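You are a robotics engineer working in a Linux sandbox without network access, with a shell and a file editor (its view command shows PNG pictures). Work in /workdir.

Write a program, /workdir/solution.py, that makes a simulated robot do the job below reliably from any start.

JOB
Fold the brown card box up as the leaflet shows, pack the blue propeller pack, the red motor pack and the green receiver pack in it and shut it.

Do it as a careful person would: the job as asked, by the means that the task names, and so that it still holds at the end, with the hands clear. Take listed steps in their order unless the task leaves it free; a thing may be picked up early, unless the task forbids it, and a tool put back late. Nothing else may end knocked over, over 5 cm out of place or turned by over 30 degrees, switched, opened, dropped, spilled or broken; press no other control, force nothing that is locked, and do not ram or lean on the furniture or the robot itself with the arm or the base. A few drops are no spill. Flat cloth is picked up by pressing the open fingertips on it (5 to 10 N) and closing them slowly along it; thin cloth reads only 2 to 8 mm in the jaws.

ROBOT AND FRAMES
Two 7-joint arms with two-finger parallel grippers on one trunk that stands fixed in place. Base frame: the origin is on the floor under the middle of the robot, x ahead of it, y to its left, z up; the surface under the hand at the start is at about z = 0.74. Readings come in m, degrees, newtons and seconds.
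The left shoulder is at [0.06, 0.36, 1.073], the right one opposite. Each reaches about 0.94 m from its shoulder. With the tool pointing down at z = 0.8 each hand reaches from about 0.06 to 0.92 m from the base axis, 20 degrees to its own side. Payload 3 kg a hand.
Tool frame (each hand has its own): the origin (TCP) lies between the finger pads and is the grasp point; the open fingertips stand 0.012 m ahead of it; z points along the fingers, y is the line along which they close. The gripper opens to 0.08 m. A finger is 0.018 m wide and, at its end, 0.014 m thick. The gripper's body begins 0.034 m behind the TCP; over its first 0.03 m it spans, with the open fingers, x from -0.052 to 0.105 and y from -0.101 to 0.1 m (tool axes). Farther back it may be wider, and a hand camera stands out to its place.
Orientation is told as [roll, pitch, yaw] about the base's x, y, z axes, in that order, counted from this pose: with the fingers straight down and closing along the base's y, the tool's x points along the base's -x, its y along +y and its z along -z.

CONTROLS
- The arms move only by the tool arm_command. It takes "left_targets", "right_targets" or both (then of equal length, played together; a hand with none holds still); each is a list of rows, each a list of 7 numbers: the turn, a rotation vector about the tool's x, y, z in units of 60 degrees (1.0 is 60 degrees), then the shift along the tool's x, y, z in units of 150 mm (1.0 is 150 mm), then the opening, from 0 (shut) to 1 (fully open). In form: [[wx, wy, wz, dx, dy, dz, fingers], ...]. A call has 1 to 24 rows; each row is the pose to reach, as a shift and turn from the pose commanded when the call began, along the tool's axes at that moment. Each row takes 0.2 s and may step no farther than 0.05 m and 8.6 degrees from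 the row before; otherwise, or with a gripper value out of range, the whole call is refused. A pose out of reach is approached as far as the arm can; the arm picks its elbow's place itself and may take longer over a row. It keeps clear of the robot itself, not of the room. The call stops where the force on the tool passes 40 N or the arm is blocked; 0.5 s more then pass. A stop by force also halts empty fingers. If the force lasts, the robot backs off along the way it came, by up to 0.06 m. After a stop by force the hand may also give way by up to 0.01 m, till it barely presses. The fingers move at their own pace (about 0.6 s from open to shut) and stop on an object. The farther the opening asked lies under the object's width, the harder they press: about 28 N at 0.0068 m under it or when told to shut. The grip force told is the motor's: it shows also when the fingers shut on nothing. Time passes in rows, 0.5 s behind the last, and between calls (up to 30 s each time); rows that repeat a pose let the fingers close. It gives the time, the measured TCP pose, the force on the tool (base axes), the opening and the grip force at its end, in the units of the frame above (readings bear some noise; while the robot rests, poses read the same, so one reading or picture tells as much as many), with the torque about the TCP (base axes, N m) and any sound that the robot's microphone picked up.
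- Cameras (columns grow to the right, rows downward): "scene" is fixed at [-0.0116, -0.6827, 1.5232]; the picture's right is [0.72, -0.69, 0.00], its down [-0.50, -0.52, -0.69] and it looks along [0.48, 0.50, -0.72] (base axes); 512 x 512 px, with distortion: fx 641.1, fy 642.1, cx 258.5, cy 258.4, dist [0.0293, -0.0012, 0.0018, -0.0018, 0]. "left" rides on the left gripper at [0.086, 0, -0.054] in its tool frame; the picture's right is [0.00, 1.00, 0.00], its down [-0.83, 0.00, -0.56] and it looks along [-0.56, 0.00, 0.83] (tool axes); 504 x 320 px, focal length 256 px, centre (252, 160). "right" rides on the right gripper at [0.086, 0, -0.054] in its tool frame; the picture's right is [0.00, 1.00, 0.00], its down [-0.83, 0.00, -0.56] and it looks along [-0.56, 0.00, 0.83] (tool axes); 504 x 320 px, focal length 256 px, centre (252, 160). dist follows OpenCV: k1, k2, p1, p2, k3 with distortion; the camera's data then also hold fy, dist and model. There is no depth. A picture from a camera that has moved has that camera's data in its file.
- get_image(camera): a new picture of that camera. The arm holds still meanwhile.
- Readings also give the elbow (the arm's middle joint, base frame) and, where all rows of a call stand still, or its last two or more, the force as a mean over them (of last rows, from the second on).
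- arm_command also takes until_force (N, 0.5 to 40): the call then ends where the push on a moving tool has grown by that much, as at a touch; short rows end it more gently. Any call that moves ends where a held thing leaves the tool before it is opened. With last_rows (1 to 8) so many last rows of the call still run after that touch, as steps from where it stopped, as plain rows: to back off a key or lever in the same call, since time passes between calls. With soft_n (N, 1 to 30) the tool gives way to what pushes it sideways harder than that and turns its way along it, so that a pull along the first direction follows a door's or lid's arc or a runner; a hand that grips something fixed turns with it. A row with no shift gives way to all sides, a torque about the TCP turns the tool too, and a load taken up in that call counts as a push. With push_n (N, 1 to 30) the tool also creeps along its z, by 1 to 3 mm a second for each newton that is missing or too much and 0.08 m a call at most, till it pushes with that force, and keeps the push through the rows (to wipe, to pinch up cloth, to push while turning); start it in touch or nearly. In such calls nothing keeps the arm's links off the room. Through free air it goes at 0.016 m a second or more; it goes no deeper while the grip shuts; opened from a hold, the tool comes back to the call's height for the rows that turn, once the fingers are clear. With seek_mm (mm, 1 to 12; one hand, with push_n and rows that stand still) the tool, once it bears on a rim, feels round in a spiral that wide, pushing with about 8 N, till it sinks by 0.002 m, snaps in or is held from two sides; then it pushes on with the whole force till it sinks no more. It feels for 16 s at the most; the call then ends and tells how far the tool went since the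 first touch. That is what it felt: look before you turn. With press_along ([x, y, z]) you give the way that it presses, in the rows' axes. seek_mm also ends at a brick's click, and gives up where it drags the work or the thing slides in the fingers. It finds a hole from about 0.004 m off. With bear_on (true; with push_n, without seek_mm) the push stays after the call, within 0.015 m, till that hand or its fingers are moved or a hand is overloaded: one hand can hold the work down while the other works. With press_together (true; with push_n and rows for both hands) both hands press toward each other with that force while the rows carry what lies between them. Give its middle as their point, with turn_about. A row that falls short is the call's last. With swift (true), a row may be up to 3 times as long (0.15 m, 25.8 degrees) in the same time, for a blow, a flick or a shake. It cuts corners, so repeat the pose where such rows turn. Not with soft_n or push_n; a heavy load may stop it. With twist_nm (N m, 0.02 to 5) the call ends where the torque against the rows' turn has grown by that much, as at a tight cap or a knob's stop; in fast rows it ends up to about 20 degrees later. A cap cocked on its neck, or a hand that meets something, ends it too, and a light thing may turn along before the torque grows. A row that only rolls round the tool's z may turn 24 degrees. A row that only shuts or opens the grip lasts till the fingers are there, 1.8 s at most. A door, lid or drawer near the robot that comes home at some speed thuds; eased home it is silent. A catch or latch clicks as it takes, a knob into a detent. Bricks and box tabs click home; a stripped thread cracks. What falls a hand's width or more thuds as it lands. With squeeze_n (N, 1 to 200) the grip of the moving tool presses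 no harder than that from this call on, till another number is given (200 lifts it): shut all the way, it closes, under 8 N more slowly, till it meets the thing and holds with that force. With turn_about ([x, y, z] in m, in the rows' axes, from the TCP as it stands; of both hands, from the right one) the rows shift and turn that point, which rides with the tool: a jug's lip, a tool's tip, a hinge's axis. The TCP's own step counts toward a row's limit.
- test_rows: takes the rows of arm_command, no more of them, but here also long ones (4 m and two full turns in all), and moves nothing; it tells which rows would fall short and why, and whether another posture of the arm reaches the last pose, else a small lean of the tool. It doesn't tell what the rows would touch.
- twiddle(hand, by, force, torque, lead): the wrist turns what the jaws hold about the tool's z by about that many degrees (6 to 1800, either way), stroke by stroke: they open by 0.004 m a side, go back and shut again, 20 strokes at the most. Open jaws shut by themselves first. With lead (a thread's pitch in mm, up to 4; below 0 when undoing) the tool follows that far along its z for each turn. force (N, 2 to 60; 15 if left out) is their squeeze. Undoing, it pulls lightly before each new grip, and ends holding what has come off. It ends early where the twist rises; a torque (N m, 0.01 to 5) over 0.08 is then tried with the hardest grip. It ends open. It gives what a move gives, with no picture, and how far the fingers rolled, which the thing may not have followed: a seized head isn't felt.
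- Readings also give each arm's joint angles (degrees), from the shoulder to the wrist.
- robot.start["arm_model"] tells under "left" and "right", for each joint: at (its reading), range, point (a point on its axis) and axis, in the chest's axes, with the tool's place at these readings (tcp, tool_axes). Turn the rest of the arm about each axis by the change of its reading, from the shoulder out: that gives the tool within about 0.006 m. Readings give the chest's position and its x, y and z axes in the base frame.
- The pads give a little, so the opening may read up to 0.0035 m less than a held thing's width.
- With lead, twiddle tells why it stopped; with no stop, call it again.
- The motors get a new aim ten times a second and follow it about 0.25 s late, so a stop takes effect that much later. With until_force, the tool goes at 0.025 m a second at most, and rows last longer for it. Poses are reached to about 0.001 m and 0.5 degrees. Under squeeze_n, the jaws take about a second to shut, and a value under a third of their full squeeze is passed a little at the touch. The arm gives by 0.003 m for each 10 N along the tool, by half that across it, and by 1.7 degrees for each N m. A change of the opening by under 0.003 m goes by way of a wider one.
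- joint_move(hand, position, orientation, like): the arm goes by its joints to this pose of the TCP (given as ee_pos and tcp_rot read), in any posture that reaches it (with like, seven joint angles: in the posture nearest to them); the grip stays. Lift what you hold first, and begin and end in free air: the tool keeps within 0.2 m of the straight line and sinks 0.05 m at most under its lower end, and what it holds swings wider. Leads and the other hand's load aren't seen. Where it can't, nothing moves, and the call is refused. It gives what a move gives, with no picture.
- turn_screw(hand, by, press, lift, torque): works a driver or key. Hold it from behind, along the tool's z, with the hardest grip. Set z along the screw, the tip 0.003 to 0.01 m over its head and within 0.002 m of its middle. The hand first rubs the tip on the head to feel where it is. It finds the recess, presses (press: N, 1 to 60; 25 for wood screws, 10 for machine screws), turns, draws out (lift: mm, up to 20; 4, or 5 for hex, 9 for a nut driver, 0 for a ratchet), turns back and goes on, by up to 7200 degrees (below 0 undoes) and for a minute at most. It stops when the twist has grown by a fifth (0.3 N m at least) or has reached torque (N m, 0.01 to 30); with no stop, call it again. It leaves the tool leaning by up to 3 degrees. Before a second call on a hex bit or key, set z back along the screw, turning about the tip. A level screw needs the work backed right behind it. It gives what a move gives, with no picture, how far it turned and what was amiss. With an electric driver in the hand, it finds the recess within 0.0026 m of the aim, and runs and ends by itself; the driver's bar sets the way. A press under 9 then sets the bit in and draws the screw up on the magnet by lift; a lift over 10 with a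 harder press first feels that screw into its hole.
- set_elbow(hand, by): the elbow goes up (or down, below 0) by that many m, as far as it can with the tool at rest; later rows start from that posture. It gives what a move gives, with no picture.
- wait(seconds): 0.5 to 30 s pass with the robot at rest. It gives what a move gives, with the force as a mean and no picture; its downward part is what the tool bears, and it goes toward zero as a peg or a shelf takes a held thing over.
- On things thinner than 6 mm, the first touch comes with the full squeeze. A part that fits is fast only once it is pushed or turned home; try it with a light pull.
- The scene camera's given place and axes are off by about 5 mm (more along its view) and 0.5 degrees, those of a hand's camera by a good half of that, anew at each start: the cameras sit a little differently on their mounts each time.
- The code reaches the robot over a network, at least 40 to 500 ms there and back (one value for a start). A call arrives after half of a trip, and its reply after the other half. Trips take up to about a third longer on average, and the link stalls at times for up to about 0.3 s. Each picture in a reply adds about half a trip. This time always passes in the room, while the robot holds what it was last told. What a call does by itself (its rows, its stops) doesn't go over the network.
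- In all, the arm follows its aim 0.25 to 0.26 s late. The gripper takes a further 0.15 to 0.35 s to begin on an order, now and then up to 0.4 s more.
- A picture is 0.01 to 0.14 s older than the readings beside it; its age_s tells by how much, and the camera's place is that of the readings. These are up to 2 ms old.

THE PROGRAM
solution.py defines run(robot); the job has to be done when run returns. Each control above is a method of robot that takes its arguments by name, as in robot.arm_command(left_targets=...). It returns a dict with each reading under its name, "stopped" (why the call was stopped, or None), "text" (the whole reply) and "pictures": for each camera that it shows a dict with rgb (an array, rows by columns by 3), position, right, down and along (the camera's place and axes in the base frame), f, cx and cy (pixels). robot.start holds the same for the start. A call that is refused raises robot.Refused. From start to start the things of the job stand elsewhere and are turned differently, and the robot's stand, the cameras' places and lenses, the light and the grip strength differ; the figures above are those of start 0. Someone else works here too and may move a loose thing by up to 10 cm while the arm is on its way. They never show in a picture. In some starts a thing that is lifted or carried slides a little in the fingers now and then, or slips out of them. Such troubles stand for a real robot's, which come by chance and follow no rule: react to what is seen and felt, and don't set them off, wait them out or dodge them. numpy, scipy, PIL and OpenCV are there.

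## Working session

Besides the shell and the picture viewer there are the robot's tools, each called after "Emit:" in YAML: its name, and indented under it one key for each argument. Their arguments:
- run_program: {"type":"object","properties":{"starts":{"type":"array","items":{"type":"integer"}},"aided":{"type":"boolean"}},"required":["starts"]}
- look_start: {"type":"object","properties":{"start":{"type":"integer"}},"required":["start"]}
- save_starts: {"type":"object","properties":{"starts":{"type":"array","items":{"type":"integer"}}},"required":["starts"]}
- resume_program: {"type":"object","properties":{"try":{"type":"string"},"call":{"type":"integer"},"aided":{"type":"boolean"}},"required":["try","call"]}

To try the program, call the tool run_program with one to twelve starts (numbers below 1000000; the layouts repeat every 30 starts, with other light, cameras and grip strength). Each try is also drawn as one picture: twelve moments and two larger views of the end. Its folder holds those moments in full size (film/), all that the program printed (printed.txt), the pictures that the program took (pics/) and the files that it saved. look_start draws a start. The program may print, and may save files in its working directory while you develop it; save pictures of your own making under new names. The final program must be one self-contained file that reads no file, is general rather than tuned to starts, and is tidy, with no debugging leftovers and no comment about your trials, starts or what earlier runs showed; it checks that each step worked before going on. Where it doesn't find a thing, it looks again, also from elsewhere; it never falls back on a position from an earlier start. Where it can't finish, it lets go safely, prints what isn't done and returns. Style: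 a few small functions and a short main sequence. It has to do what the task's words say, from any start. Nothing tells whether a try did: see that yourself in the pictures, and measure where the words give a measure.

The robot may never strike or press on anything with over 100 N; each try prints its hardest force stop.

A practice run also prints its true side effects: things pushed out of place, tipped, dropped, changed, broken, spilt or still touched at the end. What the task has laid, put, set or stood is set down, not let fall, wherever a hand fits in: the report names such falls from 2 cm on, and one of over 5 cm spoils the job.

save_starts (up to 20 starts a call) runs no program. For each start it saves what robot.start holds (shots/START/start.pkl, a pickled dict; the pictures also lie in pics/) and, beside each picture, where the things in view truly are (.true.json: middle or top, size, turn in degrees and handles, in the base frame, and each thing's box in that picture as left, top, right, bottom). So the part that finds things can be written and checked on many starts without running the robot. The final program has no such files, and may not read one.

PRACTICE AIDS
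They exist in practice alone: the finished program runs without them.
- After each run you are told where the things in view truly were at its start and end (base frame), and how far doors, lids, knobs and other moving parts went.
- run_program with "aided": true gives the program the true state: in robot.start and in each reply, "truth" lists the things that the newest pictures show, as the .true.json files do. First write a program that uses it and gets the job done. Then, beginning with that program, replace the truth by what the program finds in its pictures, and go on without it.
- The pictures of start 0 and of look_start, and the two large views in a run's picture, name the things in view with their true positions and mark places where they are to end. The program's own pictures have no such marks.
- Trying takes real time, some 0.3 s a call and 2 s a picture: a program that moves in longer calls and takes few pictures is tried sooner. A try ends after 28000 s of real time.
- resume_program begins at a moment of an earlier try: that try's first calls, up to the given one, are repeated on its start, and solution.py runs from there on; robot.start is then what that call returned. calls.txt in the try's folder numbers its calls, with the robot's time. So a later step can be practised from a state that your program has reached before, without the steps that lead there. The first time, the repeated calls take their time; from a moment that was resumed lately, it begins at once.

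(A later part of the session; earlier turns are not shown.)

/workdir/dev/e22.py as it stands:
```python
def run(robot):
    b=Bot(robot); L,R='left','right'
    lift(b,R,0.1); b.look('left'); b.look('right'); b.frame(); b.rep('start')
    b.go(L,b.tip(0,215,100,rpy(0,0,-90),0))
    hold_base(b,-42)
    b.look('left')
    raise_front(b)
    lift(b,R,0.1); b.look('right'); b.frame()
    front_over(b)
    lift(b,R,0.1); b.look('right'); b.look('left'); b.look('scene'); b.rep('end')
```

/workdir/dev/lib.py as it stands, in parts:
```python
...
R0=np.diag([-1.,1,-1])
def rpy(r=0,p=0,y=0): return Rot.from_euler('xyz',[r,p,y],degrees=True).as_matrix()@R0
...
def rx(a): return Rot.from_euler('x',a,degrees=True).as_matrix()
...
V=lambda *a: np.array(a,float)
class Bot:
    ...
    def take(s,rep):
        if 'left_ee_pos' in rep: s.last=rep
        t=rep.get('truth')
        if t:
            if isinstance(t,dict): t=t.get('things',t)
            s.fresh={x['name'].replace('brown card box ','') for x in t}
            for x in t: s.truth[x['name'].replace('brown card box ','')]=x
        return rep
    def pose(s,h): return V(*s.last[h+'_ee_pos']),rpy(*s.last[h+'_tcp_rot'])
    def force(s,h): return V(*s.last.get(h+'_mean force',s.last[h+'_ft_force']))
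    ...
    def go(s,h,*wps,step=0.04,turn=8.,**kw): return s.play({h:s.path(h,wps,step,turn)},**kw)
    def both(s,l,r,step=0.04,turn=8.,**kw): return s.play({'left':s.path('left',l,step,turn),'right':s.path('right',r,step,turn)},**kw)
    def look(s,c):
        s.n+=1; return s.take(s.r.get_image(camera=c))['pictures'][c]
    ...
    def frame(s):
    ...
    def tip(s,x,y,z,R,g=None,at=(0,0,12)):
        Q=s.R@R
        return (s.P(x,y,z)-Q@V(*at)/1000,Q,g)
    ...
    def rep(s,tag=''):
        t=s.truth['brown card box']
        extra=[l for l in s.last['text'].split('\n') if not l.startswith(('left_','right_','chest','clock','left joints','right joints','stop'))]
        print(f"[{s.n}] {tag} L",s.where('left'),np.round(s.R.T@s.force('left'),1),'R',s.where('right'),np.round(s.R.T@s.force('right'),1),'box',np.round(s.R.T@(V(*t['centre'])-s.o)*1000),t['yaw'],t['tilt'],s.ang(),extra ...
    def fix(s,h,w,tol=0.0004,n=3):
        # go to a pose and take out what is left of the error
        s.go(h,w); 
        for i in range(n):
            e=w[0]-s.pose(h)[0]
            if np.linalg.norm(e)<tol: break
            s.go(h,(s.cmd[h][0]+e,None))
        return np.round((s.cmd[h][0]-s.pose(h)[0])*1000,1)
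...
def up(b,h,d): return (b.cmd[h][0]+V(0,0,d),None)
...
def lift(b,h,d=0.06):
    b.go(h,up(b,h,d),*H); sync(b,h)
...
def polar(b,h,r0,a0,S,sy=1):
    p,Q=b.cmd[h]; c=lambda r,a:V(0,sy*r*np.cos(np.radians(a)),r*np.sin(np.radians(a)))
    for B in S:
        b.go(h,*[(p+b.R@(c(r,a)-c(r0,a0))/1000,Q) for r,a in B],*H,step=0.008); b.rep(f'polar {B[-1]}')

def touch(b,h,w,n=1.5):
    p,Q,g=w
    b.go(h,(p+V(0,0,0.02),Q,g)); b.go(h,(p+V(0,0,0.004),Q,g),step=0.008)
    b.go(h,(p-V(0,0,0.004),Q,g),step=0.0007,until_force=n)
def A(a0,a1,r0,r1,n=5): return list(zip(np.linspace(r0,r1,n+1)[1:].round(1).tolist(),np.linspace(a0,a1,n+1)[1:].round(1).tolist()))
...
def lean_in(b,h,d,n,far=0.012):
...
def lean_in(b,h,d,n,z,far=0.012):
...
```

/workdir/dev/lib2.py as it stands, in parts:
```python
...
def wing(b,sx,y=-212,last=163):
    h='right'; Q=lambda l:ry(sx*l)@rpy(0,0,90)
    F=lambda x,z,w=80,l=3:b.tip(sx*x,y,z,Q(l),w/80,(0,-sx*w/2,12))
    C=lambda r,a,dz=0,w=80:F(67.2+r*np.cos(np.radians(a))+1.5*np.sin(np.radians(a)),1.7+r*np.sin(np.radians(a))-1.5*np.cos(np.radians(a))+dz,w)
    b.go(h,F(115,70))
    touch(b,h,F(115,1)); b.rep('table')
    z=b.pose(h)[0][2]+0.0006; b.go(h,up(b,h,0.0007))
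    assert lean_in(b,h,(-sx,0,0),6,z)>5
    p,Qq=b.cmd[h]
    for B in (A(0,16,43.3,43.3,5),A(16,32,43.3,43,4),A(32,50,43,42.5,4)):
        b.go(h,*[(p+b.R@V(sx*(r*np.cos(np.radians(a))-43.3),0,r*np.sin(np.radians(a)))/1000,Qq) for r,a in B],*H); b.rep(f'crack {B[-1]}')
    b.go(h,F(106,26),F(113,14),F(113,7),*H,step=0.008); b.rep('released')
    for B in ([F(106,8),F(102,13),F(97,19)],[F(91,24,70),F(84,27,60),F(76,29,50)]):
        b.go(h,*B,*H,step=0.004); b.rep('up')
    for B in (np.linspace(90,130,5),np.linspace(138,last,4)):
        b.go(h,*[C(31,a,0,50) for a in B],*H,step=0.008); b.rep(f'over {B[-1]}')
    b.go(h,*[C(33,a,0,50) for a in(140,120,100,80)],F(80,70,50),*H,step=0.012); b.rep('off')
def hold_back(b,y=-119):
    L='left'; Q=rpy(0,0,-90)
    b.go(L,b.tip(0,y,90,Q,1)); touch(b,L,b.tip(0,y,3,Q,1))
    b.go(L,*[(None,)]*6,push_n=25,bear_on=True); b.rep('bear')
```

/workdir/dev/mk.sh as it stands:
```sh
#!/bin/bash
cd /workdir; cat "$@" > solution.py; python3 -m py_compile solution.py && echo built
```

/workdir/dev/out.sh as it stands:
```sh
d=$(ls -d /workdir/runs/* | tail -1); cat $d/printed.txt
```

Emit:
resume_program:
  try: "runs/038_start0"
  call: 159
  aided: true

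```text
start 0: the program crashed; ended at 275 s after 2 calls; force stops 0; side effects: none; picture: runs/039_start0/film.png
truly, at the start (base frame, m): brown card box middle [0.48, -0.162, 0.741], turned -178.0 degrees; blue propeller pack middle [0.34, 0.184, 0.749], turned -122.0 degrees; brown card box inside top [0.48, -0.164, 0.743], turned -178.0 degrees; red motor pack middle [0.422, 0.145, 0.75], turned 77.0 degrees; green receiver pack middle [0.606, 0.153, 0.748], turned 20.0 degrees; box leaflet middle [0.699, -0.17, 0.873], turned -90.0 degrees; brown card box left side middle [0.577, -0.159, 0.741], turned to -0.0 degrees (shut 90.0, open 0.0); brown card box left back ear middle [0.581, -0.27, 0.741], turned to 0.0 degrees (shut 90.0, open 0.0); brown card box back wall middle [0.484, -0.274, 0.741], turned to -0.0 degrees (shut 90.0, open 0.0); brown card box left front ear middle [0.573, -0.046, 0.741], turned to -0.0 degrees (shut 90.0, open 0.0); brown card box inner wall middle [0.473, 0.007, 0.741], turned to 0.0 degrees (shut 90.0, open 0.0); brown card box front wall middle [0.476, -0.05, 0.741], turned to -0.0 degrees (shut 90.0, open 0.0); brown card box right side middle [0.383, -0.166, 0.741], turned to -0.0 degrees (shut 90.0, open 0.0); brown card box wall top middle [0.475, -0.021, 0.741], turned to -0.0 degrees (shut 90.0, open 0.0); brown card box right back ear middle [0.387, -0.277, 0.741], turned to 0.0 degrees (shut 90.0, open 0.0); brown card box left lid wing middle [0.575, -0.382, 0.741], turned to 0.0 degrees (shut 90.0, open 0.0)
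truly, at the end (base frame, m): brown card box middle [0.459, -0.159, 0.742], turned -178.0 degrees; blue propeller pack middle [0.34, 0.184, 0.749], turned -122.0 degrees; brown card box inside top [0.459, -0.16, 0.743], turned -178.0 degrees; red motor pack middle [0.422, 0.145, 0.75], turned 77.0 degrees; green receiver pack middle [0.606, 0.153, 0.748], turned 20.0 degrees; brown card box inner wall middle [0.454, -0.062, 0.801], turned to 41.3 degrees (shut 90.0, open 0.0); brown card box wall top middle [0.454, -0.04, 0.784], turned to 55.5 degrees (shut 90.0, open 0.0); brown card box left front ear middle [0.507, -0.065, 0.774], turned to 73.2 degrees (shut 90.0, open 0.0); brown card box right front ear middle [0.404, -0.07, 0.774], turned to 74.6 degrees (shut 90.0, open 0.0); brown card box front wall middle [0.454, -0.055, 0.761], turned to 49.3 degrees (shut 90.0, open 0.0); brown card box right back ear middle [0.409, -0.257, 0.773], turned to 62.4 degrees (shut 90.0, open 0.0); brown card box left back ear middle [0.519, -0.254, 0.773], turned to 58.0 degrees (shut 90.0, open 0.0); brown card box back wall middle [0.464, -0.271, 0.742], turned to -0.0 degrees (shut 90.0, open 0.0); brown card box left side middle [0.538, -0.155, 0.766], turned to 72.8 degrees (shut 90.0, open 0.0); brown card box right side middle [0.38, -0.162, 0.766], turned to 74.7 degrees (shut 90.0, open 0.0); brown card box lid middle [0.468, -0.378, 0.741], turned to 0.0 degrees (shut 90.0, open 0.0)
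truly, parts that move: brown card box left side turns from 90 (shut) to 0 (open) degrees: -0 at the start, -0 to 91.5 on the way, 72.8 at the end; brown card box left back ear turns from 90 (shut) to 0 (open) degrees: 0 at the start, 0 to 58 on the way, 58 at the end; brown card box back wall turns from 90 (shut) to 0 (open) degrees: -0 at the start, -0.1 to 2.7 on the way, -0 at the end; brown card box left front ear turns from 90 (shut) to 0 (open) degrees: -0 at the start, -0 to 110.9 on the way, 73.2 at the end; brown card box inner wall turns from 90 (shut) to 0 (open) degrees: 0 at the start, 0 to 72.5 on the way, 41.3 at the end; brown card box front wall turns from 90 (shut) to 0 (open) degrees: -0 at the start, -0.1 to 95.3 on the way, 49.3 at the end; brown card box right side turns from 90 (shut) to 0 (open) degrees: -0 at the start, -0 to 92 on the way, 74.7 at the end; brown card box wall top turns from 90 (shut) to 0 (open) degrees: -0 at the start, -0 to 96 on the way, 55.5 at the end
[2] start L [  1.4  77.1 119.4] [-0.1 -0.1 -0.4] R [  -0.  -103.4  138. ] [ 0.4 -0.5 -1. ] box [ 0. -0.  2.] -178.0 0 iw=41 wt=56 lfe=73 rfe=75 fw=49 rbe=62 lbe=58 ls=73 rs=75 ['taken']
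Traceback (most recent call last):
  File "solution.py", line 392, in run
    assert b.truth['inner wall']['now']>92 and b.truth['wall top']['now']<86
           ^^^^^^^^^^^^^^^^^^^^^^^^^^^^^^^^^^^^^^^^^^^^^^^^^^^^^^^^^^^^^^^^^
AssertionError
```

```bash
cd /workdir; cat > dev/lib3.py <<'EOF'

def raise_front(b):
    L='left'; at=(-9,0,12); Q=lambda lean=0:rx(-lean)@rpy(0,0,-90)
    F=lambda y,z,lean=0:b.tip(0,y,z,Q(lean),0,at)
    C=lambda r,a,dz=0,lean=0:F(86.5+r*np.cos(np.radians(a)),1.5+r*np.sin(np.radians(a))+dz,lean)
    touch(b,L,F(199,0)); b.rep('table')
    z=b.pose(L)[0][2]+0.0007; b.go(L,up(b,L,0.0008))
    assert lean_in(b,L,(0,-1,0),6,z)>5
    polar(b,L,49.6,0,[A(0,15,49.6,49.4),A(15,30,49.4,49),A(30,42,49,48.5,4),A(42,54,48.5,48,4)])
    b.go(L,F(190,32),F(199,16),F(199,7),F(187,10),*H,step=0.008); b.rep('regrip')
    for B in (A(15,25,102,98),A(25,40,98,97),A(40,55,97,97)):
        b.go(L,*[C(r,a,-12,max(0,a-25)*0.5) for r,a in B],*H,step=0.008); b.rep('up')
    b.go(L,*[C(r,a,0,15+(a-50)*0.2) for r,a in A(50,85,87,86,7)],*H,step=0.008); b.rep('up')
    b.go(L,*[C(r,a,0,15+(a-50)*0.2) for r,a in A(85,116,86,85,7)],*H,step=0.008); b.rep('up')
    b.go(L,*[C(90,a,0,25) for a in(100,85,70,55)],F(170,70,20),F(175,80,0),*H,step=0.015); b.rep('released')

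def chain(f,t,i,a):
    r=np.radians(np.cumsum([f,t,i])); l=V(51,6.9,a)
    return V(86.5+l@np.cos(r)+1.5*np.sin(r[2]),1.5+l@np.sin(r)-1.5*np.cos(r[2]))
def front_over(b):
    L,R='left','right'; Q=rpy(0,0,90); y=-96
    F=lambda y,z,w=60:b.tip(0,y+14+w/2,z,rpy(),w/80)
    C=lambda y,z,S:[(y+r*np.cos(np.radians(a)),z+r*np.sin(np.radians(a))) for r,a in S]
    b.both([F(165,82)],[b.tip(0,y,95,Q,1)]); b.fix(R,b.tip(0,y,68,Q,1),0.001)
    b.go(L,F(143,80),step=0.01)
    for (z,g),a in zip(((61,.95),(58,.8),(54.5,.64),(50.5,.49),(47.5,.38),(45,.3)),(55,61,68,75,82,90)):
        b.both([F(*C(86.5,1.5,[(96-(a-55)*0.2,a)])[0])]+H,[b.tip(0,y,z,Q,g)]+H); b.rep(f'ears {z}')
    b.go(R,*[(None,)]*5,push_n=14,bear_on=True); b.rep('bear')
    for P in ([(75,90),(62,89)],[(50,87),(40,83)],[(31,76),(26,68)],[(24,61),(24,56)]):
        b.go(L,*[F(*p) for p in P],*H,step=0.008); b.rep(f'roll {np.round(P[-1])} {b.last["left_gripper_width"]}')
    def G(ya,z,lean,yb=88,g=None):
        l=np.radians(lean); w=(yb-ya)*np.cos(l)+18*np.sin(l)
        return b.tip(0,ya,z,rx(lean)@rpy(),w/80 if g is None else g,(0,-w/2,12))
    for a in ((40.5,48,0,97),(44,41,0,95),(49,34,3,93),(55.5,28,6,91),(62,24,8,90),(67,23,8,89),(71,23.5,6,89),(75,24,3,88),(78,24.5,0,88),(78,24.5,-2,88,0)):
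        b.go(L,G(*a),*H,*H,step=0.005,turn=3); b.rep(f'in {a} {b.last["left_gripper_width"]}')
    for k in range(5):
        b.go(L,up(b,L,-0.002),*H,step=0.001); b.rep('seat')
        if b.force(L)[2]>22: break
    b.look('left')
    b.go(L,(None,None,0.35),*H,*H); b.rep('open')
    b.go(L,F(54,120,30)); b.look('left'); b.rep('up')
EOF
dev/mk.sh dev/lib.py dev/lib2.py dev/lib3.py dev/e22.py
```

```text
built
```

Emit:
resume_program:
  try: "runs/026_start0"
  call: 98
  aided: true

```text
start 0: the program ran to its end; ended at 291 s after 74 calls; force stops 0; side effects: none; picture: runs/040_start0/film.png
truly, at the start (base frame, m): brown card box middle [0.48, -0.162, 0.741], turned -178.0 degrees; blue propeller pack middle [0.34, 0.184, 0.749], turned -122.0 degrees; brown card box inside top [0.48, -0.164, 0.743], turned -178.0 degrees; red motor pack middle [0.422, 0.145, 0.75], turned 77.0 degrees; green receiver pack middle [0.606, 0.153, 0.748], turned 20.0 degrees; box leaflet middle [0.699, -0.17, 0.873], turned -90.0 degrees; brown card box left side middle [0.577, -0.159, 0.741], turned to -0.0 degrees (shut 90.0, open 0.0); brown card box left back ear middle [0.581, -0.27, 0.741], turned to 0.0 degrees (shut 90.0, open 0.0); brown card box back wall middle [0.484, -0.274, 0.741], turned to -0.0 degrees (shut 90.0, open 0.0); brown card box left front ear middle [0.573, -0.046, 0.741], turned to -0.0 degrees (shut 90.0, open 0.0); brown card box inner wall middle [0.473, 0.007, 0.741], turned to 0.0 degrees (shut 90.0, open 0.0); brown card box front wall middle [0.476, -0.05, 0.741], turned to -0.0 degrees (shut 90.0, open 0.0); brown card box right side middle [0.383, -0.166, 0.741], turned to -0.0 degrees (shut 90.0, open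 0.0); brown card box wall top middle [0.475, -0.021, 0.741], turned to -0.0 degrees (shut 90.0, open 0.0); brown card box right back ear middle [0.387, -0.277, 0.741], turned to 0.0 degrees (shut 90.0, open 0.0); brown card box left lid wing middle [0.575, -0.382, 0.741], turned to 0.0 degrees (shut 90.0, open 0.0)
truly, at the end (base frame, m): brown card box middle [0.456, -0.162, 0.742], turned -179.0 degrees; blue propeller pack middle [0.34, 0.184, 0.749], turned -122.0 degrees; brown card box inside top [0.456, -0.164, 0.743], turned -179.0 degrees; red motor pack middle [0.422, 0.145, 0.75], turned 77.0 degrees; green receiver pack middle [0.606, 0.153, 0.748], turned 20.0 degrees; brown card box inner wall middle [0.454, -0.063, 0.799], turned to 69.4 degrees (shut 90.0, open 0.0); brown card box wall top middle [0.454, -0.041, 0.783], turned to 33.4 degrees (shut 90.0, open 0.0); brown card box left front ear middle [0.506, -0.07, 0.774], turned to 74.3 degrees (shut 90.0, open 0.0); brown card box right front ear middle [0.403, -0.072, 0.774], turned to 74.3 degrees (shut 90.0, open 0.0); brown card box front wall middle [0.454, -0.059, 0.761], turned to 48.7 degrees (shut 90.0, open 0.0); brown card box left back ear middle [0.513, -0.261, 0.772], turned to 54.2 degrees (shut 90.0, open 0.0); brown card box right back ear middle [0.403, -0.259, 0.773], turned to 62.7 degrees (shut 90.0, open 0.0); brown card box back wall middle [0.457, -0.274, 0.742], turned to -0.0 degrees (shut 90.0, open 0.0); brown card box left side middle [0.534, -0.161, 0.766], turned to 74.7 degrees (shut 90.0, open 0.0); brown card box right side middle [0.377, -0.163, 0.766], turned to 74.7 degrees (shut 90.0, open 0.0); brown card box lid middle [0.458, -0.381, 0.741], turned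 to 0.0 degrees (shut 90.0, open 0.0)
truly, parts that move: brown card box left side turns from 90 (shut) to 0 (open) degrees: -0 at the start, -0 to 91.8 on the way, 74.7 at the end; brown card box left back ear turns from 90 (shut) to 0 (open) degrees: 0 at the start, 0 to 70.5 on the way, 54.2 at the end; brown card box back wall turns from 90 (shut) to 0 (open) degrees: -0 at the start, -0.1 to 2.7 on the way, -0 at the end; brown card box left front ear turns from 90 (shut) to 0 (open) degrees: -0 at the start, -0 to 112.8 on the way, 74.3 at the end; brown card box inner wall turns from 90 (shut) to 0 (open) degrees: 0 at the start, 0 to 121.8 on the way, 69.4 at the end; brown card box front wall turns from 90 (shut) to 0 (open) degrees: -0 at the start, -0.1 to 97.4 on the way, 48.7 at the end; brown card box right side turns from 90 (shut) to 0 (open) degrees: -0 at the start, -0 to 91.9 on the way, 74.7 at the end; brown card box wall top turns from 90 (shut) to 0 (open) degrees: -0 at the start, -0 to 62.1 on the way, 33.4 at the end
 [  1.5 -98.9  41.9] [-0.6 -6.4 12.6] box [-1.  4.  1.] -178.0 0 rbe=62 iw=94 wt=62 fw=90 rfe=90 lfe=90 rs=88 lbe=59 ls=90 
  stop: row 3 (left hand): the held thing left the tool; the commanded p
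[58] in (71, 23.5, 6, 89) 0.0209 L [ 1.3 84.7 24.6] [-0.8 10.   5.9] R [  1.6 -98.9  41.7] [-1.7 -7.7 14. ] box [-0.  6.  2.] -179.0 0 rbe=60 iw=107 wt=56 fw=90 rfe=90 lfe=90 rs=89 lbe=56 ls=91 
  stop: row 5 (left hand): the held thing left the tool; the commanded p
[59] in (75, 24, 3, 88) 0.0148 L [ 1.1 86.1 25.1] [0.1 9.9 2.9] R [  2.4 -99.6  40.2] [-1.3 -7.4 13.8] box [-0.  5.  2.] -178.0 0 rbe=60 iw=116 wt=55 fw=90 rfe=90 lfe=90 rs=90 lbe=56 ls=92 
  stop: row 6 (left hand): the held thing left the tool; the commanded p
[60] in (78, 24.5, 0, 88) 0.0141 L [ 0.7 86.6 24.4] [-0.3 10.8  4.8] R [  2.7 -99.3  40.4] [-0.8 -7.3 13.8] box [-0.  6.  2.] -178.0 0 rbe=59 iw=116 wt=54 fw=90 rfe=90 lfe=90 rs=91 lbe=55 ls=92 
[61] in (78, 24.5, -2, 88, 0) 0.009 L [ 1.3 87.9 24. ] [-0.6 12.2  1.4] R [  2.7 -99.5  40.3] [-0.2 -6.5 14. ] box [-0.  5.  1.] -178.0 0 rbe=60 iw=122 wt=57 fw=91 rfe=90 lfe=90 rs=91 lbe=56 ls=92 
[62] seat L [ 1.3 87.7 24. ] [-1.5 13.8  7.5] R [  2.7 -99.6  40.3] [-0.1 -6.8 13.7] box [-0.  5.  1.] -178.0 0 rbe=60 iw=121 wt=58 fw=91 rfe=90 lfe=90 rs=91 lbe=56 ls=92 
[63] seat L [ 1.4 87.6 23.9] [-2.2 14.4 10. ] R [  2.7 -99.6  40.3] [ 0.2 -6.8 13.5] box [-0.  5.  1.] -178.0 0 rbe=60 iw=121 wt=58 fw=90 rfe=90 lfe=90 rs=91 lbe=56 ls=92 
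[64] seat L [ 1.5 87.5 23.9] [-4.2 16.9 16.8] R [  2.6 -99.6  40.3] [ 0.3 -7.1 13.3] box [-0.  5.  1.] -179.0 0 rbe=60 iw=121 wt=59 fw=90 rfe=90 lfe=90 rs=91 lbe=56 ls=92 
[65] seat L [ 2.  84.9 23.9] [-1.7 11.2 17.2] R [  2.7 -97.4  38.6] [ 2.2 -2.6 12. ] box [-1.  2.  1.] -179.0 0 rbe=65 iw=120 wt=59 fw=90 rfe=90 lfe=90 rs=91 lbe=54 ls=92 
[66] seat L [ 2.1 84.7 23.8] [-3.9 11.6 22. ] R [  2.8 -97.3  38.4] [ 3.  -1.5 13.3] box [-1.  2.  1.] -179.0 0 rbe=65 iw=120 wt=60 fw=90 rfe=90 lfe=90 rs=91 lbe=54 ls=92 
[68] open L [ 2.  84.  24.1] [-0.7 -0.7  0.8] R [  2.6 -97.3  37.3] [ 2.4 -1.1 13. ] box [-1.  3.  3.] -180.0 1 rbe=65 iw=108 wt=52 fw=89 rfe=90 lfe=90 rs=92 lbe=54 ls=87 
[70] up L [  0.2  83.1 121.2] [0.7 0.8 1.2] R [  2.4 -96.7  37.4] [ 2.7  0.3 11.8] box [-2.  4.  4.] -179.0 1 bw=1 rbe=64 iw=70 wt=33 fw=49 rfe=88 lfe=74 rs=92 lbe=54 ls=75 
[74] end L [ -0.1  83.3 120.8] [-0.   0.1  0.1] R [  0.8 -99.1 131.9] [-0.1  0.3  0.3] box [-4.  4.  2.] -179.0 0 rbe=63 iw=69 wt=33 fw=49 rfe=74 lfe=74 rs=75 lbe=54 ls=75
```

```bash
cd /workdir; dev/out.sh | cut -c1-250
```

```text
[3] start L [ -0.9 228.4 111.3] [-0.1  0.2 -0.3] R [   1.  -181.2   96.5] [-0.5  0.1  0.4] box [ 0. -0.  2.] -179.0 0 rbe=72 rfe=71 lfe=70 lbe=70 
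[9] bear L [  0.9 215.3  99. ] [-0.  -0.1 -0.1] R [ -0.7 -40.6   3.3] [-4.8 -2.7 20.1] box [0. 1. 1.] -179.0 0 rbe=72 rfe=71 lfe=70 rs=71 lbe=70 ls=63 
[13] table L [  1.2 208.9   0.5] [0.  0.  0.2] R [ -0.5 -40.5   3.3] [-4.2 -3.5 21.6] box [0. 1. 1.] -178.0 0 rbe=72 rfe=71 lfe=70 rs=71 lbe=70 ls=63 
[15] lean L [  1.1 207.4   0.8] [-0.   0.4 -0.1] R [ -0.5 -40.5   3.3] [-4.3 -2.1 21.4] box [0. 1. 1.] -178.0 0 rbe=72 rfe=70 lfe=70 rs=71 lbe=70 ls=63 
[16] lean L [  1.8 204.6   1.4] [0.1 0.1 0.1] R [ -0.5 -40.5   3.3] [-4.  -2.2 21.1] box [0. 1. 1.] -178.0 0 rbe=72 rfe=70 lfe=70 rs=71 lbe=70 ls=63 
[17] lean L [  1.5 203.1   0.8] [-0.2 -0.  -0.3] R [ -0.4 -40.5   3.3] [-4.  -2.4 21.1] box [0. 1. 1.] -178.0 0 rbe=72 rfe=70 lfe=70 rs=71 lbe=70 ls=63 
[18] lean L [  1.8 202.4   1. ] [0.5 3.2 0.3] R [ -0.3 -40.4   3.3] [-4.8 -3.1 21. ] box [0. 1. 1.] -178.0 0 rbe=72 rfe=70 lfe=70 rs=71 lbe=70 ls=63 
[19] lean L [  1.7 202.4   0.8] [1.2 4.5 0.2] R [ -0.3 -40.4   3.3] [-4.  -2.8 21.5] box [0. 1. 1.] -178.0 0 rbe=72 rfe=70 lfe=70 rs=71 lbe=70 ls=63 
[20] lean L [  1.7 202.3   1.3] [ 0.   5.9 -0.4] R [ -0.3 -40.5   3.3] [-4.2 -3.3 21.5] box [0. 1. 1.] -178.0 0 rbe=72 rfe=70 lfe=70 rs=71 lbe=70 ls=63 
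[21] lean L [  1.7 202.3   1.3] [-0.2  6.4 -0.3] R [ -0.2 -40.5   3.3] [-4.1 -3.3 21.6] box [0. 1. 1.] -178.0 0 rbe=72 rfe=70 lfe=70 rs=71 lbe=70 ls=63 
[22] polar (49.4, 15.0) L [  1.9 201.1  14.4] [-0.2  9.8  0.9] R [ -0.1 -40.6   3. ] [-3.8 -3.7 21.4] box [ 1. -0.  1.] -178.0 0 rbe=72 iw=4 wt=5 fw=3 rfe=70 lfe=70 rs=71 lbe=70 ls=63 
[23] polar (49.0, 30.0) L [  2.4 196.2  26.3] [ 0.5 10.2  2.2] R [  0.  -40.8   3. ] [-3.8 -4.2 21.2] box [ 1. -0.  1.] -179.0 0 rbe=72 iw=14 wt=14 rfe=70 lfe=70 rs=71 lbe=70 ls=63 
[24] polar (48.5, 42.0) L [  2.1 189.5  36.1] [-0.3 11.5  6.6] R [  0.  -40.9   3. ] [-3.4 -4.2 21.1] box [ 1. -0.  1.] -179.0 0 rbe=72 iw=23 wt=18 rfe=70 lfe=70 rs=71 lbe=70 ls=63 
[25] polar (48.0, 54.0) L [  2.1 181.1  43.3] [-0.1  9.1  8.2] R [  0.1 -40.9   3. ] [-3.2 -4.4 21. ] box [ 1. -0.  1.] -179.0 0 rbe=72 iw=37 wt=18 rfe=70 lfe=70 rs=71 lbe=70 ls=63 
[26] regrip L [ -0.2 199.2  10.3] [-0.6  6.4  1.7] R [  0.1 -40.9   3. ] [-3.2 -4.4 21. ] box [ 1. -0.  1.] -179.0 0 rbe=72 iw=15 wt=5 rfe=70 lfe=70 rs=71 lbe=70 ls=63 
[27] up L [  0.2 184.6  32.4] [-0.8  6.9  4.7] R [  0.2 -41.    3. ] [-2.8 -4.4 20.8] box [ 1. -0.  1.] -179.0 0 rbe=72 iw=35 wt=15 rfe=70 lfe=70 rs=71 lbe=70 ls=63 
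[28] up L [  1.1 169.3  51.2] [-1.   2.6  0.8] R [  0.2 -40.9   3. ] [-3. -4. 21.] box [ 1. -0.  1.] -179.0 0 rbe=72 iw=37 wt=19 fw=12 rfe=70 lfe=70 rs=71 lbe=70 ls=63 
[29] up L [ -0.3 150.8  66.7] [-0.2  2.1 -0.2] R [  0.3 -40.9   3. ] [-2.8 -3.7 20.8] box [ 1. -0.  1.] -179.0 0 rbe=72 iw=34 wt=19 fw=29 rfe=70 lfe=70 rs=71 lbe=70 ls=63 
[30] up L [  0.5 102.6  83.1] [0.9 1.5 2. ] R [  0.3 -40.8   3. ] [-3.3 -4.6 21.4] box [ 1. -0.  1.] -179.0 0 rbe=72 iw=31 wt=16 fw=67 rfe=80 lfe=78 rs=71 lbe=70 ls=63 
[31] up L [-0.  57.1 73.2] [0.5 2.2 1.2] R [  0.3 -40.8   3. ] [-3.  -4.1 21. ] box [ 1. -0.  1.] -179.0 0 rbe=72 iw=32 wt=18 fw=97 rfe=115 lfe=113 rs=71 lbe=70 ls=66 
[32] released L [  0.6 182.9  78.8] [ 0.   0.3 -0.4] R [  0.5 -40.6   3. ] [-2.6 -3.8 20.8] box [ 1. -0.  1.] -179.0 0 rbe=72 iw=18 wt=8 fw=48 rfe=71 lfe=70 rs=70 lbe=70 ls=66 
[41] ears 61 L [  0.3 185.6  79.2] [0.  0.  0.1] R [  1.6 -96.3  61.8] [ 0.5 -0.1 -0.3] box [-0. -0.  1.] -179.0 0 rbe=72 iw=18 wt=8 fw=48 rfe=71 lfe=70 rs=70 lbe=70 ls=66 
[42] ears 58 L [  0.5 176.2  83.3] [-0.1  0.4  0.2] R [  1.5 -97.   60. ] [-0.7 -0.3  1.9] box [-1. -1.  1.] -179.0 0 rbe=72 iw=18 wt=8 fw=52 rfe=72 lfe=70 rs=69 lbe=70 ls=67 
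[43] ears 54.5 L [  0.1 164.6  87.9] [-0.1  0.3  0.3] R [  0.8 -97.3  57.1] [-0.  -1.1  4.9] box [-1. -2.  2.] -179.0 0 rbe=72 iw=19 wt=8 fw=58 rfe=77 lfe=77 rs=72 lbe=70 ls=72 
[44] ears 50.5 L [ -0.2 155.   89.1] [0.  0.4 0.4] R [  1.4 -97.7  53.4] [-0.1 -1.8  6.9] box [-1. -2.  1.] -179.0 0 rbe=71 iw=20 wt=9 fw=63 rfe=81 lfe=82 rs=76 lbe=69 ls=77 
[45] ears 47.5 L [ -0.1 143.2  90.6] [0.  0.3 0.5] R [  0.6 -97.8  50.6] [ 0.6 -2.1  8.1] box [-1. -2.  1.] -179.0 0 rbe=71 iw=20 wt=9 fw=70 rfe=84 lfe=85 rs=79 lbe=69 ls=81 
[46] ears 45 L [  0.4 130.4  90.3] [0.1 0.4 0.4] R [  0.7 -98.2  47.9] [-0.3 -2.4  7.3] box [-1. -2.  1.] -179.0 0 rbe=70 iw=22 wt=10 fw=77 rfe=87 lfe=87 rs=82 lbe=68 ls=84 
[47] bear L [  0.2 130.3  90.3] [0.2 0.4 0.6] R [  0.9 -98.4  46.1] [-1.  -3.8 11.5] box [-1. -2.  1.] -179.0 0 rbe=70 iw=22 wt=10 fw=77 rfe=87 lfe=88 rs=83 lbe=68 ls=84 
[48] roll [62 89] 0.06 L [  0.5 106.3  89.8] [0.3 1.7 0. ] R [  1.1 -98.7  45.7] [-1.7 -5.5 13.1] box [-1. -2.  3.] -179.0 1 bw=1 rbe=70 iw=24 wt=12 fw=90 rfe=91 lfe=91 rs=84 lbe=68 ls=85 
[49] roll [40 83] 0.0593 L [ 0.6 83.6 83.9] [-0.1  3.   1.4] R [  1.3 -99.3  45.4] [-1.7 -5.7 13.2] box [-1. -2.  5.] -179.0 3 bw=3 rbe=71 iw=38 wt=26 fw=91 rfe=92 lfe=92 rs=83 lbe=69 ls=85 
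[50] roll [26 68] 0.0604 L [ 0.9 69.3 68.3] [0.8 1.1 1.2] R [  1.1 -98.7  45.6] [-1.8 -4.1 13.6] box [-1. -1.  1.] -179.0 0 rbe=69 iw=44 wt=35 fw=91 rfe=93 lfe=92 rs=84 lbe=67 ls=85 
[51] roll [24 56] 0.0601 L [ 0.9 67.  56.5] [-0.  -0.   2.4] R [  1.1 -98.9  45.4] [-1.3 -4.6 13.4] box [-1. -1.  1.] -179.0 0 rbe=69 iw=48 wt=45 fw=91 rfe=94 lfe=92 rs=84 lbe=66 ls=86 
[52] in (40.5, 48, 0, 97) 0.0563 L [ 0.6 68.4 48.2] [ 1.  -0.6  2.3] R [  1.1 -98.9  45.3] [-1.6 -4.5 12.9] box [-1. -1.  1.] -179.0 0 rbe=68 iw=55 wt=51 fw=88 rfe=91 lfe=89 rs=84 lbe=66 ls=86 
[53] in (44, 41, 0, 95) 0.0513 L [-0.2 68.6 41.5] [ 0.9 -0.1  2.4] R [  1.5 -98.8  45. ] [-1.7 -4.8 13.3] box [-1. -1.  1.] -179.0 0 rbe=68 iw=58 wt=57 fw=87 rfe=90 lfe=89 rs=85 lbe=65 ls=86 
[54] in (49, 34, 3, 93) 0.0455 L [ 0.7 69.9 35.8] [ 0.2 -0.4  2. ] R [  1.4 -98.9  43.6] [-0.8 -5.5 12.6] box [-1.  2.  1.] -179.0 0 rbe=65 iw=64 wt=61 fw=88 rfe=89 lfe=89 rs=86 lbe=62 ls=88 
[55] in (55.5, 28, 6, 91) 0.0374 L [ 1.  73.  30.2] [-0.9  3.1  4.3] R [  1.5 -99.   43.1] [-0.1 -6.3 12.8] box [-1.  2.  1.] -179.0 0 rbe=64 iw=77 wt=60 fw=90 rfe=92 lfe=90 rs=87 lbe=61 ls=89 
[56] in (62, 24, 8, 90) 0.0299 L [ 1.2 77.8 26.3] [-0.5  3.5  3.8] R [  1.6 -99.2  42.1] [-0.4 -6.1 13.3] box [-1.  3.  1.] -179.0 0 rbe=63 iw=89 wt=61 fw=90 rfe=90 lfe=90 rs=88 lbe=60 ls=89 
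[57] in (67, 23, 8, 89) 0.0258 L [ 0.9 81.  24.7] [-1.4  7.2  4.8] R [  1.5 -98.9  41.9] [-0.6 -6.4 12.6] box [-1.  4.  1.] -178.0 0 rbe=62 iw=94 wt=62 fw=90 rfe=90 lfe=90 rs=88 lbe=59 ls=90 
  stop: row 3 (left hand): the held thing left the tool; the commanded p
[58] in (71, 23.5, 6, 89) 0.0209 L [ 1.3 84.7 24.6] [-0.8 10.   5.9] R [  1.6 -98.9  41.7] [-1.7 -7.7 14. ] box [-0.  6.  2.] -179.0 0 rbe=60 iw=107 wt=56 fw=90 rfe=90 lfe=90 rs=89 lbe=56 ls=91 
  stop: row 5 (left hand): the held thing left the tool; the commanded p
[59] in (75, 24, 3, 88) 0.0148 L [ 1.1 86.1 25.1] [0.1 9.9 2.9] R [  2.4 -99.6  40.2] [-1.3 -7.4 13.8] box [-0.  5.  2.] -178.0 0 rbe=60 iw=116 wt=55 fw=90 rfe=90 lfe=90 rs=90 lbe=56 ls=92 
  stop: row 6 (left hand): the held thing left the tool; the commanded p
[60] in (78, 24.5, 0, 88) 0.0141 L [ 0.7 86.6 24.4] [-0.3 10.8  4.8] R [  2.7 -99.3  40.4] [-0.8 -7.3 13.8] box [-0.  6.  2.] -178.0 0 rbe=59 iw=116 wt=54 fw=90 rfe=90 lfe=90 rs=91 lbe=55 ls=92 
[61] in (78, 24.5, -2, 88, 0) 0.009 L [ 1.3 87.9 24. ] [-0.6 12.2  1.4] R [  2.7 -99.5  40.3] [-0.2 -6.5 14. ] box [-0.  5.  1.] -178.0 0 rbe=60 iw=122 wt=57 fw=91 rfe=90 lfe=90 rs=91 lbe=56 ls=92 
[62] seat L [ 1.3 87.7 24. ] [-1.5 13.8  7.5] R [  2.7 -99.6  40.3] [-0.1 -6.8 13.7] box [-0.  5.  1.] -178.0 0 rbe=60 iw=121 wt=58 fw=91 rfe=90 lfe=90 rs=91 lbe=56 ls=92 
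[63] seat L [ 1.4 87.6 23.9] [-2.2 14.4 10. ] R [  2.7 -99.6  40.3] [ 0.2 -6.8 13.5] box [-0.  5.  1.] -178.0 0 rbe=60 iw=121 wt=58 fw=90 rfe=90 lfe=90 rs=91 lbe=56 ls=92 
[64] seat L [ 1.5 87.5 23.9] [-4.2 16.9 16.8] R [  2.6 -99.6  40.3] [ 0.3 -7.1 13.3] box [-0.  5.  1.] -179.0 0 rbe=60 iw=121 wt=59 fw=90 rfe=90 lfe=90 rs=91 lbe=56 ls=92 
[65] seat L [ 2.  84.9 23.9] [-1.7 11.2 17.2] R [  2.7 -97.4  38.6] [ 2.2 -2.6 12. ] box [-1.  2.  1.] -179.0 0 rbe=65 iw=120 wt=59 fw=90 rfe=90 lfe=90 rs=91 lbe=54 ls=92 
[66] seat L [ 2.1 84.7 23.8] [-3.9 11.6 22. ] R [  2.8 -97.3  38.4] [ 3.  -1.5 13.3] box [-1.  2.  1.] -179.0 0 rbe=65 iw=120 wt=60 fw=90 rfe=90 lfe=90 rs=91 lbe=54 ls=92 
[68] open L [ 2.  84.  24.1] [-0.7 -0.7  0.8] R [  2.6 -97.3  37.3] [ 2.4 -1.1 13. ] box [-1.  3.  3.] -180.0 1 rbe=65 iw=108 wt=52 fw=89 rfe=90 lfe=90 rs=92 lbe=54 ls=87 
[70] up L [  0.2  83.1 121.2] [0.7 0.8 1.2] R [  2.4 -96.7  37.4] [ 2.7  0.3 11.8] box [-2.  4.  4.] -179.0 1 bw=1 rbe=64 iw=70 wt=33 fw=49 rfe=88 lfe=74 rs=92 lbe=54 ls=75 
[74] end L [ -0.1  83.3 120.8] [-0.   0.1  0.1] R [  0.8 -99.1 131.9] [-0.1  0.3  0.3] box [-4.  4.  2.] -179.0 0 rbe=63 iw=69 wt=33 fw=49 rfe=74 lfe=74 rs=75 lbe=54 ls=75 
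```

```bash
cd /workdir; cat >> dev/lib3.py <<'EOF'

def resync(b,h,w):
    p,Q=w[:2]; e=Rot.from_matrix(Q@R0.T).as_euler('xyz',degrees=True)
    rep=b.take(b.r.joint_move(hand=h,position=list(map(float,p)),orientation=list(map(float,e)),like=b.last[h+'_joint angles']))
    b.cmd[h]=(p,Q); b.rep('resync'); print('   err',(b.pose(h)[0]-p)*1000,rep['clock'],rep['stopped'])
def bear(b,h,x,y,z,Q,g,n=22):
    b.go(h,b.tip(x,y,z+40,Q,g)); b.go(h,b.tip(x,y,z+4,Q,g),step=0.012)
    b.go(h,b.tip(x,y,z-2,Q,g),step=0.0008); b.rep('down')
    b.go(h,b.tip(x,y,z-n*0.3,Q,g),*H,step=0.0015); b.rep('bear')
def front_over(b):
    L,R='left','right'; Q=rpy(0,0,90); y=-96
    F=lambda y,z,w=60:b.tip(0,y+14+w/2,z,rpy(),w/80)
    C=lambda y,z,S:[(y+r*np.cos(np.radians(a)),z+r*np.sin(np.radians(a))) for r,a in S]
    b.both([F(165,82)],[b.tip(0,y,95,Q,1)]); b.both([F(143,80)],[b.tip(0,y,68,Q,1)],step=0.01)
    for (z,g),a in zip(((61,.95),(58,.8),(54.5,.64),(50.5,.49),(47.5,.38),(44,.3)),(55,61,68,75,82,90)):
        b.both([F(*C(86.5,1.5,[(96-(a-55)*0.2,a)])[0])]+H,[b.tip(0,y,z,Q,g)]+H); b.rep(f'ears {z}')
    for P in ([(75,90),(62,89)],[(50,87),(40,83)],[(31,76),(26,68)],[(25,61),(25,56)]):
        b.go(L,*[F(*p) for p in P],*H,step=0.008); b.rep(f'roll {np.round(P[-1])} {b.last["left_gripper_width"]}')
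    G=lambda ya,yb,z:b.tip(0,(ya+yb)/2,z,rpy(),(yb-ya)/80)
    for a in ((41.5,95,48),(45,93,41),(50,91,35),(56.5,90,30),(64,89,28),(71,89,28),(77.5,88.5,28)):
        r=b.go(L,G(*a),*H,*H,step=0.005,turn=3); b.rep(f'in {a} {b.last["left_gripper_width"]}')
        if r['stopped']: print(r['text'])
    b.go(L,G(77.5,88.5,14),*H,step=0.004); b.rep('slide')
    for z in (12,10,8,6,4,2):
        b.go(L,G(77.5,88.5,z),*H,step=0.001); b.rep(f'seat {z}')
        if b.force(L)[2]>22: break
    b.look('left')
    b.go(L,(None,None,0.35),*H,*H); b.rep('open')
    b.go(L,F(54,120,30)); b.look('left'); b.rep('up')
EOF
cat > dev/e24.py <<'EOF'
def run(robot):
    b=Bot(robot); L,R='left','right'
    lift(b,R,0.1); b.look('left'); b.look('right'); b.frame(); b.rep('start')
    resync(b,R,b.tip(0,-170,110,rpy(0,0,90)))
    resync(b,L,b.tip(0,215,100,rpy(0,0,-90),0))
    bear(b,R,0,-42,3.2,rpy(0,0,90),1)
    b.look('left')
    raise_front(b)
    b.go(R,b.tip(0,-42,110,rpy(0,0,90),1)); b.look('right'); b.frame()
    front_over(b)
    b.go(R,up(b,R,0.1)); b.look('right'); b.look('left'); b.look('scene'); b.rep('end')
EOF
dev/mk.sh dev/lib.py dev/lib2.py dev/lib3.py dev/e24.py
```

```text
built
```

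Emit:
resume_program:
  try: "runs/026_start0"
  call: 98
  aided: true

```text
start 0: the program crashed; ended at 202 s after 22 calls; force stops 0; side effects: spares box is still touched; spares box inner is still touched; picture: runs/041_start0/film.png
truly, at the start (base frame, m): brown card box middle [0.48, -0.162, 0.741], turned -178.0 degrees; blue propeller pack middle [0.34, 0.184, 0.749], turned -122.0 degrees; brown card box inside top [0.48, -0.164, 0.743], turned -178.0 degrees; red motor pack middle [0.422, 0.145, 0.75], turned 77.0 degrees; green receiver pack middle [0.606, 0.153, 0.748], turned 20.0 degrees; box leaflet middle [0.699, -0.17, 0.873], turned -90.0 degrees; brown card box left side middle [0.577, -0.159, 0.741], turned to -0.0 degrees (shut 90.0, open 0.0); brown card box left back ear middle [0.581, -0.27, 0.741], turned to 0.0 degrees (shut 90.0, open 0.0); brown card box back wall middle [0.484, -0.274, 0.741], turned to -0.0 degrees (shut 90.0, open 0.0); brown card box left front ear middle [0.573, -0.046, 0.741], turned to -0.0 degrees (shut 90.0, open 0.0); brown card box inner wall middle [0.473, 0.007, 0.741], turned to 0.0 degrees (shut 90.0, open 0.0); brown card box front wall middle [0.476, -0.05, 0.741], turned to -0.0 degrees (shut 90.0, open 0.0); brown card box right side middle [0.383, -0.166, 0.741], turned to -0.0 degrees (shut 90.0, open 0.0); brown card box wall top middle [0.475, -0.021, 0.741], turned to -0.0 degrees (shut 90.0, open 0.0); brown card box right back ear middle [0.387, -0.277, 0.741], turned to 0.0 degrees (shut 90.0, open 0.0); brown card box left lid wing middle [0.575, -0.382, 0.741], turned to 0.0 degrees (shut 90.0, open 0.0)
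truly, at the end (base frame, m): brown card box middle [0.459, -0.173, 0.741], turned -178.0 degrees; brown card box inside top [0.459, -0.175, 0.743], turned -178.0 degrees; red motor pack middle [0.422, 0.145, 0.75], turned 77.0 degrees; green receiver pack middle [0.606, 0.153, 0.748], turned 20.0 degrees; brown card box inner wall middle [0.453, -0.004, 0.742], turned to 0.0 degrees (shut 90.0, open 0.0); brown card box wall top middle [0.454, -0.032, 0.742], turned to -0.0 degrees (shut 90.0, open 0.0); brown card box back wall middle [0.463, -0.285, 0.741], turned to 0.0 degrees (shut 90.0, open 0.0); brown card box right back ear middle [0.409, -0.267, 0.774], turned to 72.3 degrees (shut 90.0, open 0.0); brown card box left back ear middle [0.522, -0.264, 0.776], turned to 69.5 degrees (shut 90.0, open 0.0); brown card box right side middle [0.379, -0.176, 0.766], turned to 71.2 degrees (shut 90.0, open 0.0); brown card box left side middle [0.542, -0.17, 0.764], turned to 62.9 degrees (shut 90.0, open 0.0); brown card box front wall middle [0.455, -0.061, 0.742], turned to 0.0 degrees (shut 90.0, open 0.0); brown card box right front ear middle [0.402, -0.082, 0.775], turned to 70.5 degrees (shut 90.0, open 0.0); brown card box left front ear middle [0.514, -0.078, 0.777], turned to 70.3 degrees (shut 90.0, open 0.0); brown card box lid middle [0.467, -0.392, 0.741], turned to -0.0 degrees (shut 90.0, open 0.0); brown card box right lid wing middle [0.381, -0.399, 0.742], turned to 0.3 degrees (shut 90.0, open 0.0)
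truly, parts that move: brown card box left side turns from 90 (shut) to 0 (open) degrees: -0 at the start, -0 to 62.9 on the way, 62.9 at the end; brown card box left back ear turns from 90 (shut) to 0 (open) degrees: 0 at the start, 0 to 69.6 on the way, 69.5 at the end; brown card box back wall turns from 90 (shut) to 0 (open) degrees: -0 at the start, -0.1 to 0.2 on the way, 0 at the end; brown card box left front ear turns from 90 (shut) to 0 (open) degrees: -0 at the start, -0 to 70.4 on the way, 70.3 at the end; brown card box inner wall turns from 90 (shut) to 0 (open) degrees: 0 at the start, 0 to 0.3 on the way, 0 at the end; brown card box front wall turns from 90 (shut) to 0 (open) degrees: -0 at the start, -0 to -0 on the way, 0 at the end; brown card box right side turns from 90 (shut) to 0 (open) degrees: -0 at the start, -0 to 71.4 on the way, 71.2 at the end; brown card box wall top turns from 90 (shut) to 0 (open) degrees: -0 at the start, -0 to -0 on the way, -0 at the end
.4  0.6] R [   0.  -169.5  110. ] [ 0.1 -0.   0.3] box [ 0. -0.  2.] -179.0 0 rbe=72 rfe=71 lfe=70 lbe=70 
   err [-0.0134  0.4478  0.    ] 172.8 None
[3] resync L [  0.4 214.6  99.9] [-0.4 -0.5  0.2] R [  -0.1 -169.8  109.9] [ 0.5  0.9 -0.1] box [ 0. -0.  2.] -179.0 0 rbe=72 rfe=71 lfe=70 lbe=70 
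   err [ 0.4287 -0.434  -0.1   ] 175.9 None
[6] down L [ -0.  214.6 100. ] [ 0.   0.4 -0.6] R [  0.3 -41.9   3.2] [-1.5 -0.3  9.7] box [0. 1. 1.] -179.0 0 rbe=72 rfe=71 lfe=70 rs=71 lbe=70 ls=63 
[7] bear L [ -0.1 214.6 100.1] [-0.2 -0.  -0.2] R [  0.4 -41.8   3.1] [-4.  -2.5 21.6] box [0. 1. 1.] -179.0 0 rbe=72 rfe=70 lfe=70 rs=71 lbe=70 ls=63 
[11] table L [ -0.3 208.    0.6] [-0.5 -0.2  0.1] R [  0.4 -41.7   3.3] [0.1 0.4 1.8] box [0. 1. 1.] -178.0 0 rbe=72 rfe=70 lfe=70 rs=71 lbe=70 ls=63 
[13] lean L [ -0.2 206.5   0.3] [ 0.   0.1 -0.1] R [  0.4 -41.7   3.3] [-0.3 -0.2  0.9] box [0. 1. 1.] -178.0 0 rbe=72 rfe=70 lfe=70 rs=71 lbe=70 ls=63 
[14] lean L [ -0.6 204.8   0.8] [ 0.  -0.1 -0.1] R [  0.4 -41.7   3.3] [-0.2 -0.2  0.6] box [0. 1. 1.] -178.0 0 rbe=72 rfe=70 lfe=70 rs=71 lbe=70 ls=63 
[15] lean L [ -0.3 202.3   1.4] [-0.3  0.8 -0.2] R [  0.5 -41.8   3.3] [-0.  -0.   0.7] box [0. 1. 1.] -178.0 0 rbe=72 rfe=70 lfe=70 rs=71 lbe=70 ls=63 
[16] lean L [  0.2 200.7   1.5] [ 0.   0.7 -0.1] R [  0.5 -41.7   3.3] [-0.1 -0.3  1. ] box [ 0. -1.  1.] -178.0 0 rbe=72 rfe=70 lfe=70 rs=71 lbe=70 ls=63 
[17] lean L [ -0.  199.5   1.4] [0.  0.6 0.2] R [  0.5 -41.8   3.3] [ 0.2 -0.4  0.8] box [ 0. -2.  1.] -178.0 0 rbe=72 rfe=70 lfe=70 rs=71 lbe=70 ls=63 
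[18] lean L [ -1.1 197.4   1.8] [-0.2  1.   0.2] R [  0.5 -41.8   3.3] [ 0.2 -0.2  0.9] box [ 0. -4.  1.] -178.0 0 rbe=72 rfe=70 lfe=70 rs=71 lbe=70 ls=63 
[19] lean L [ -0.5 195.9   1.7] [-0.2  0.5  0.4] R [  0.5 -41.7   3.3] [ 0.3 -0.3  0.5] box [ 0. -6.  1.] -178.0 0 rbe=72 rfe=70 lfe=70 rs=71 lbe=70 ls=63 
[20] lean L [ -0.3 194.6   1.9] [0.  1.  0.4] R [  0.5 -41.8   3.3] [-0.3 -0.8  0.8] box [ 0. -7.  1.] -178.0 0 rbe=72 rfe=70 lfe=70 rs=71 lbe=70 ls=63 
Traceback (most recent call last):
  File "solution.py", line 466, in run
    raise_front(b)
    ~~~~~~~~~~~^^^
  File "solution.py", line 396, in raise_front
    assert lean_in(b,L,(0,-1,0),6,z)>5
           ^^^^^^^^^^^^^^^^^^^^^^^^^^^
AssertionError
```

```bash
cd /workdir; dev/out.sh | cut -c1-250 | grep -v "lean L" | head -50
```

```text
[3] start L [ -1.  228.6 111.3] [-0.   0.2 -0.3] R [   0.8 -181.5   96.9] [-0.5  0.1  0.4] box [ 0. -0.  2.] -179.0 0 rbe=72 rfe=71 lfe=70 lbe=70 
[3] resync L [ -0.9 228.4 111.3] [ 0.8 -0.4  0.6] R [   0.  -169.5  110. ] [ 0.1 -0.   0.3] box [ 0. -0.  2.] -179.0 0 rbe=72 rfe=71 lfe=70 lbe=70 
   err [-0.0134  0.4478  0.    ] 172.8 None
[3] resync L [  0.4 214.6  99.9] [-0.4 -0.5  0.2] R [  -0.1 -169.8  109.9] [ 0.5  0.9 -0.1] box [ 0. -0.  2.] -179.0 0 rbe=72 rfe=71 lfe=70 lbe=70 
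   err [ 0.4287 -0.434  -0.1   ] 175.9 None
[6] down L [ -0.  214.6 100. ] [ 0.   0.4 -0.6] R [  0.3 -41.9   3.2] [-1.5 -0.3  9.7] box [0. 1. 1.] -179.0 0 rbe=72 rfe=71 lfe=70 rs=71 lbe=70 ls=63 
[7] bear L [ -0.1 214.6 100.1] [-0.2 -0.  -0.2] R [  0.4 -41.8   3.1] [-4.  -2.5 21.6] box [0. 1. 1.] -179.0 0 rbe=72 rfe=70 lfe=70 rs=71 lbe=70 ls=63 
[11] table L [ -0.3 208.    0.6] [-0.5 -0.2  0.1] R [  0.4 -41.7   3.3] [0.1 0.4 1.8] box [0. 1. 1.] -178.0 0 rbe=72 rfe=70 lfe=70 rs=71 lbe=70 ls=63 
Traceback (most recent call last):
  File "solution.py", line 466, in run
    raise_front(b)
    ~~~~~~~~~~~^^^
  File "solution.py", line 396, in raise_front
    assert lean_in(b,L,(0,-1,0),6,z)>5
           ^^^^^^^^^^^^^^^^^^^^^^^^^^^
AssertionError
```

```bash
cd /workdir; cat >> dev/lib3.py <<'EOF'

def touch(b,h,w):
    p,Q,g=w; p=V(p[0],p[1],0.74+0.0012-(Q@V(0,0,0.012))[2]) if abs(Q[2,2])>0.9999 else p
    b.go(h,(p+V(0,0,0.02),Q,g)); b.go(h,(p+V(0,0,0.004),Q,g),step=0.008)
    b.go(h,(p,Q,g),*H,step=0.001); return p[2]
EOF
python3 - <<'EOF'
s=open('/workdir/dev/lib3.py').read()
s=s.replace("""    touch(b,L,F(199,0)); b.rep('table')
    z=b.pose(L)[0][2]+0.0007; b.go(L,up(b,L,0.0008))
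""","""    z=touch(b,L,F(199,0)); b.rep('table')
""")
open('/workdir/dev/lib3.py','w').write(s)
s=open('/workdir/dev/lib2.py').read()
s=s.replace("""    touch(b,h,F(115,1)); b.rep('table')
    z=b.pose(h)[0][2]+0.0006; b.go(h,up(b,h,0.0007))
""","""    z=touch(b,h,F(115,1.8)); b.rep('table')
""").replace("""    b.go(L,b.tip(0,y,90,Q,1)); touch(b,L,b.tip(0,y,3,Q,1))
    b.go(L,*[(None,)]*6,push_n=25,bear_on=True); b.rep('bear')
""","""    b.go(L,b.tip(0,y,90,Q,1)); bear(b,L,0,y,3.2,Q,1,25)
""")
open('/workdir/dev/lib2.py','w').write(s)
EOF
dev/mk.sh dev/lib.py dev/lib2.py dev/lib3.py dev/e24.py
```

```text
built
```

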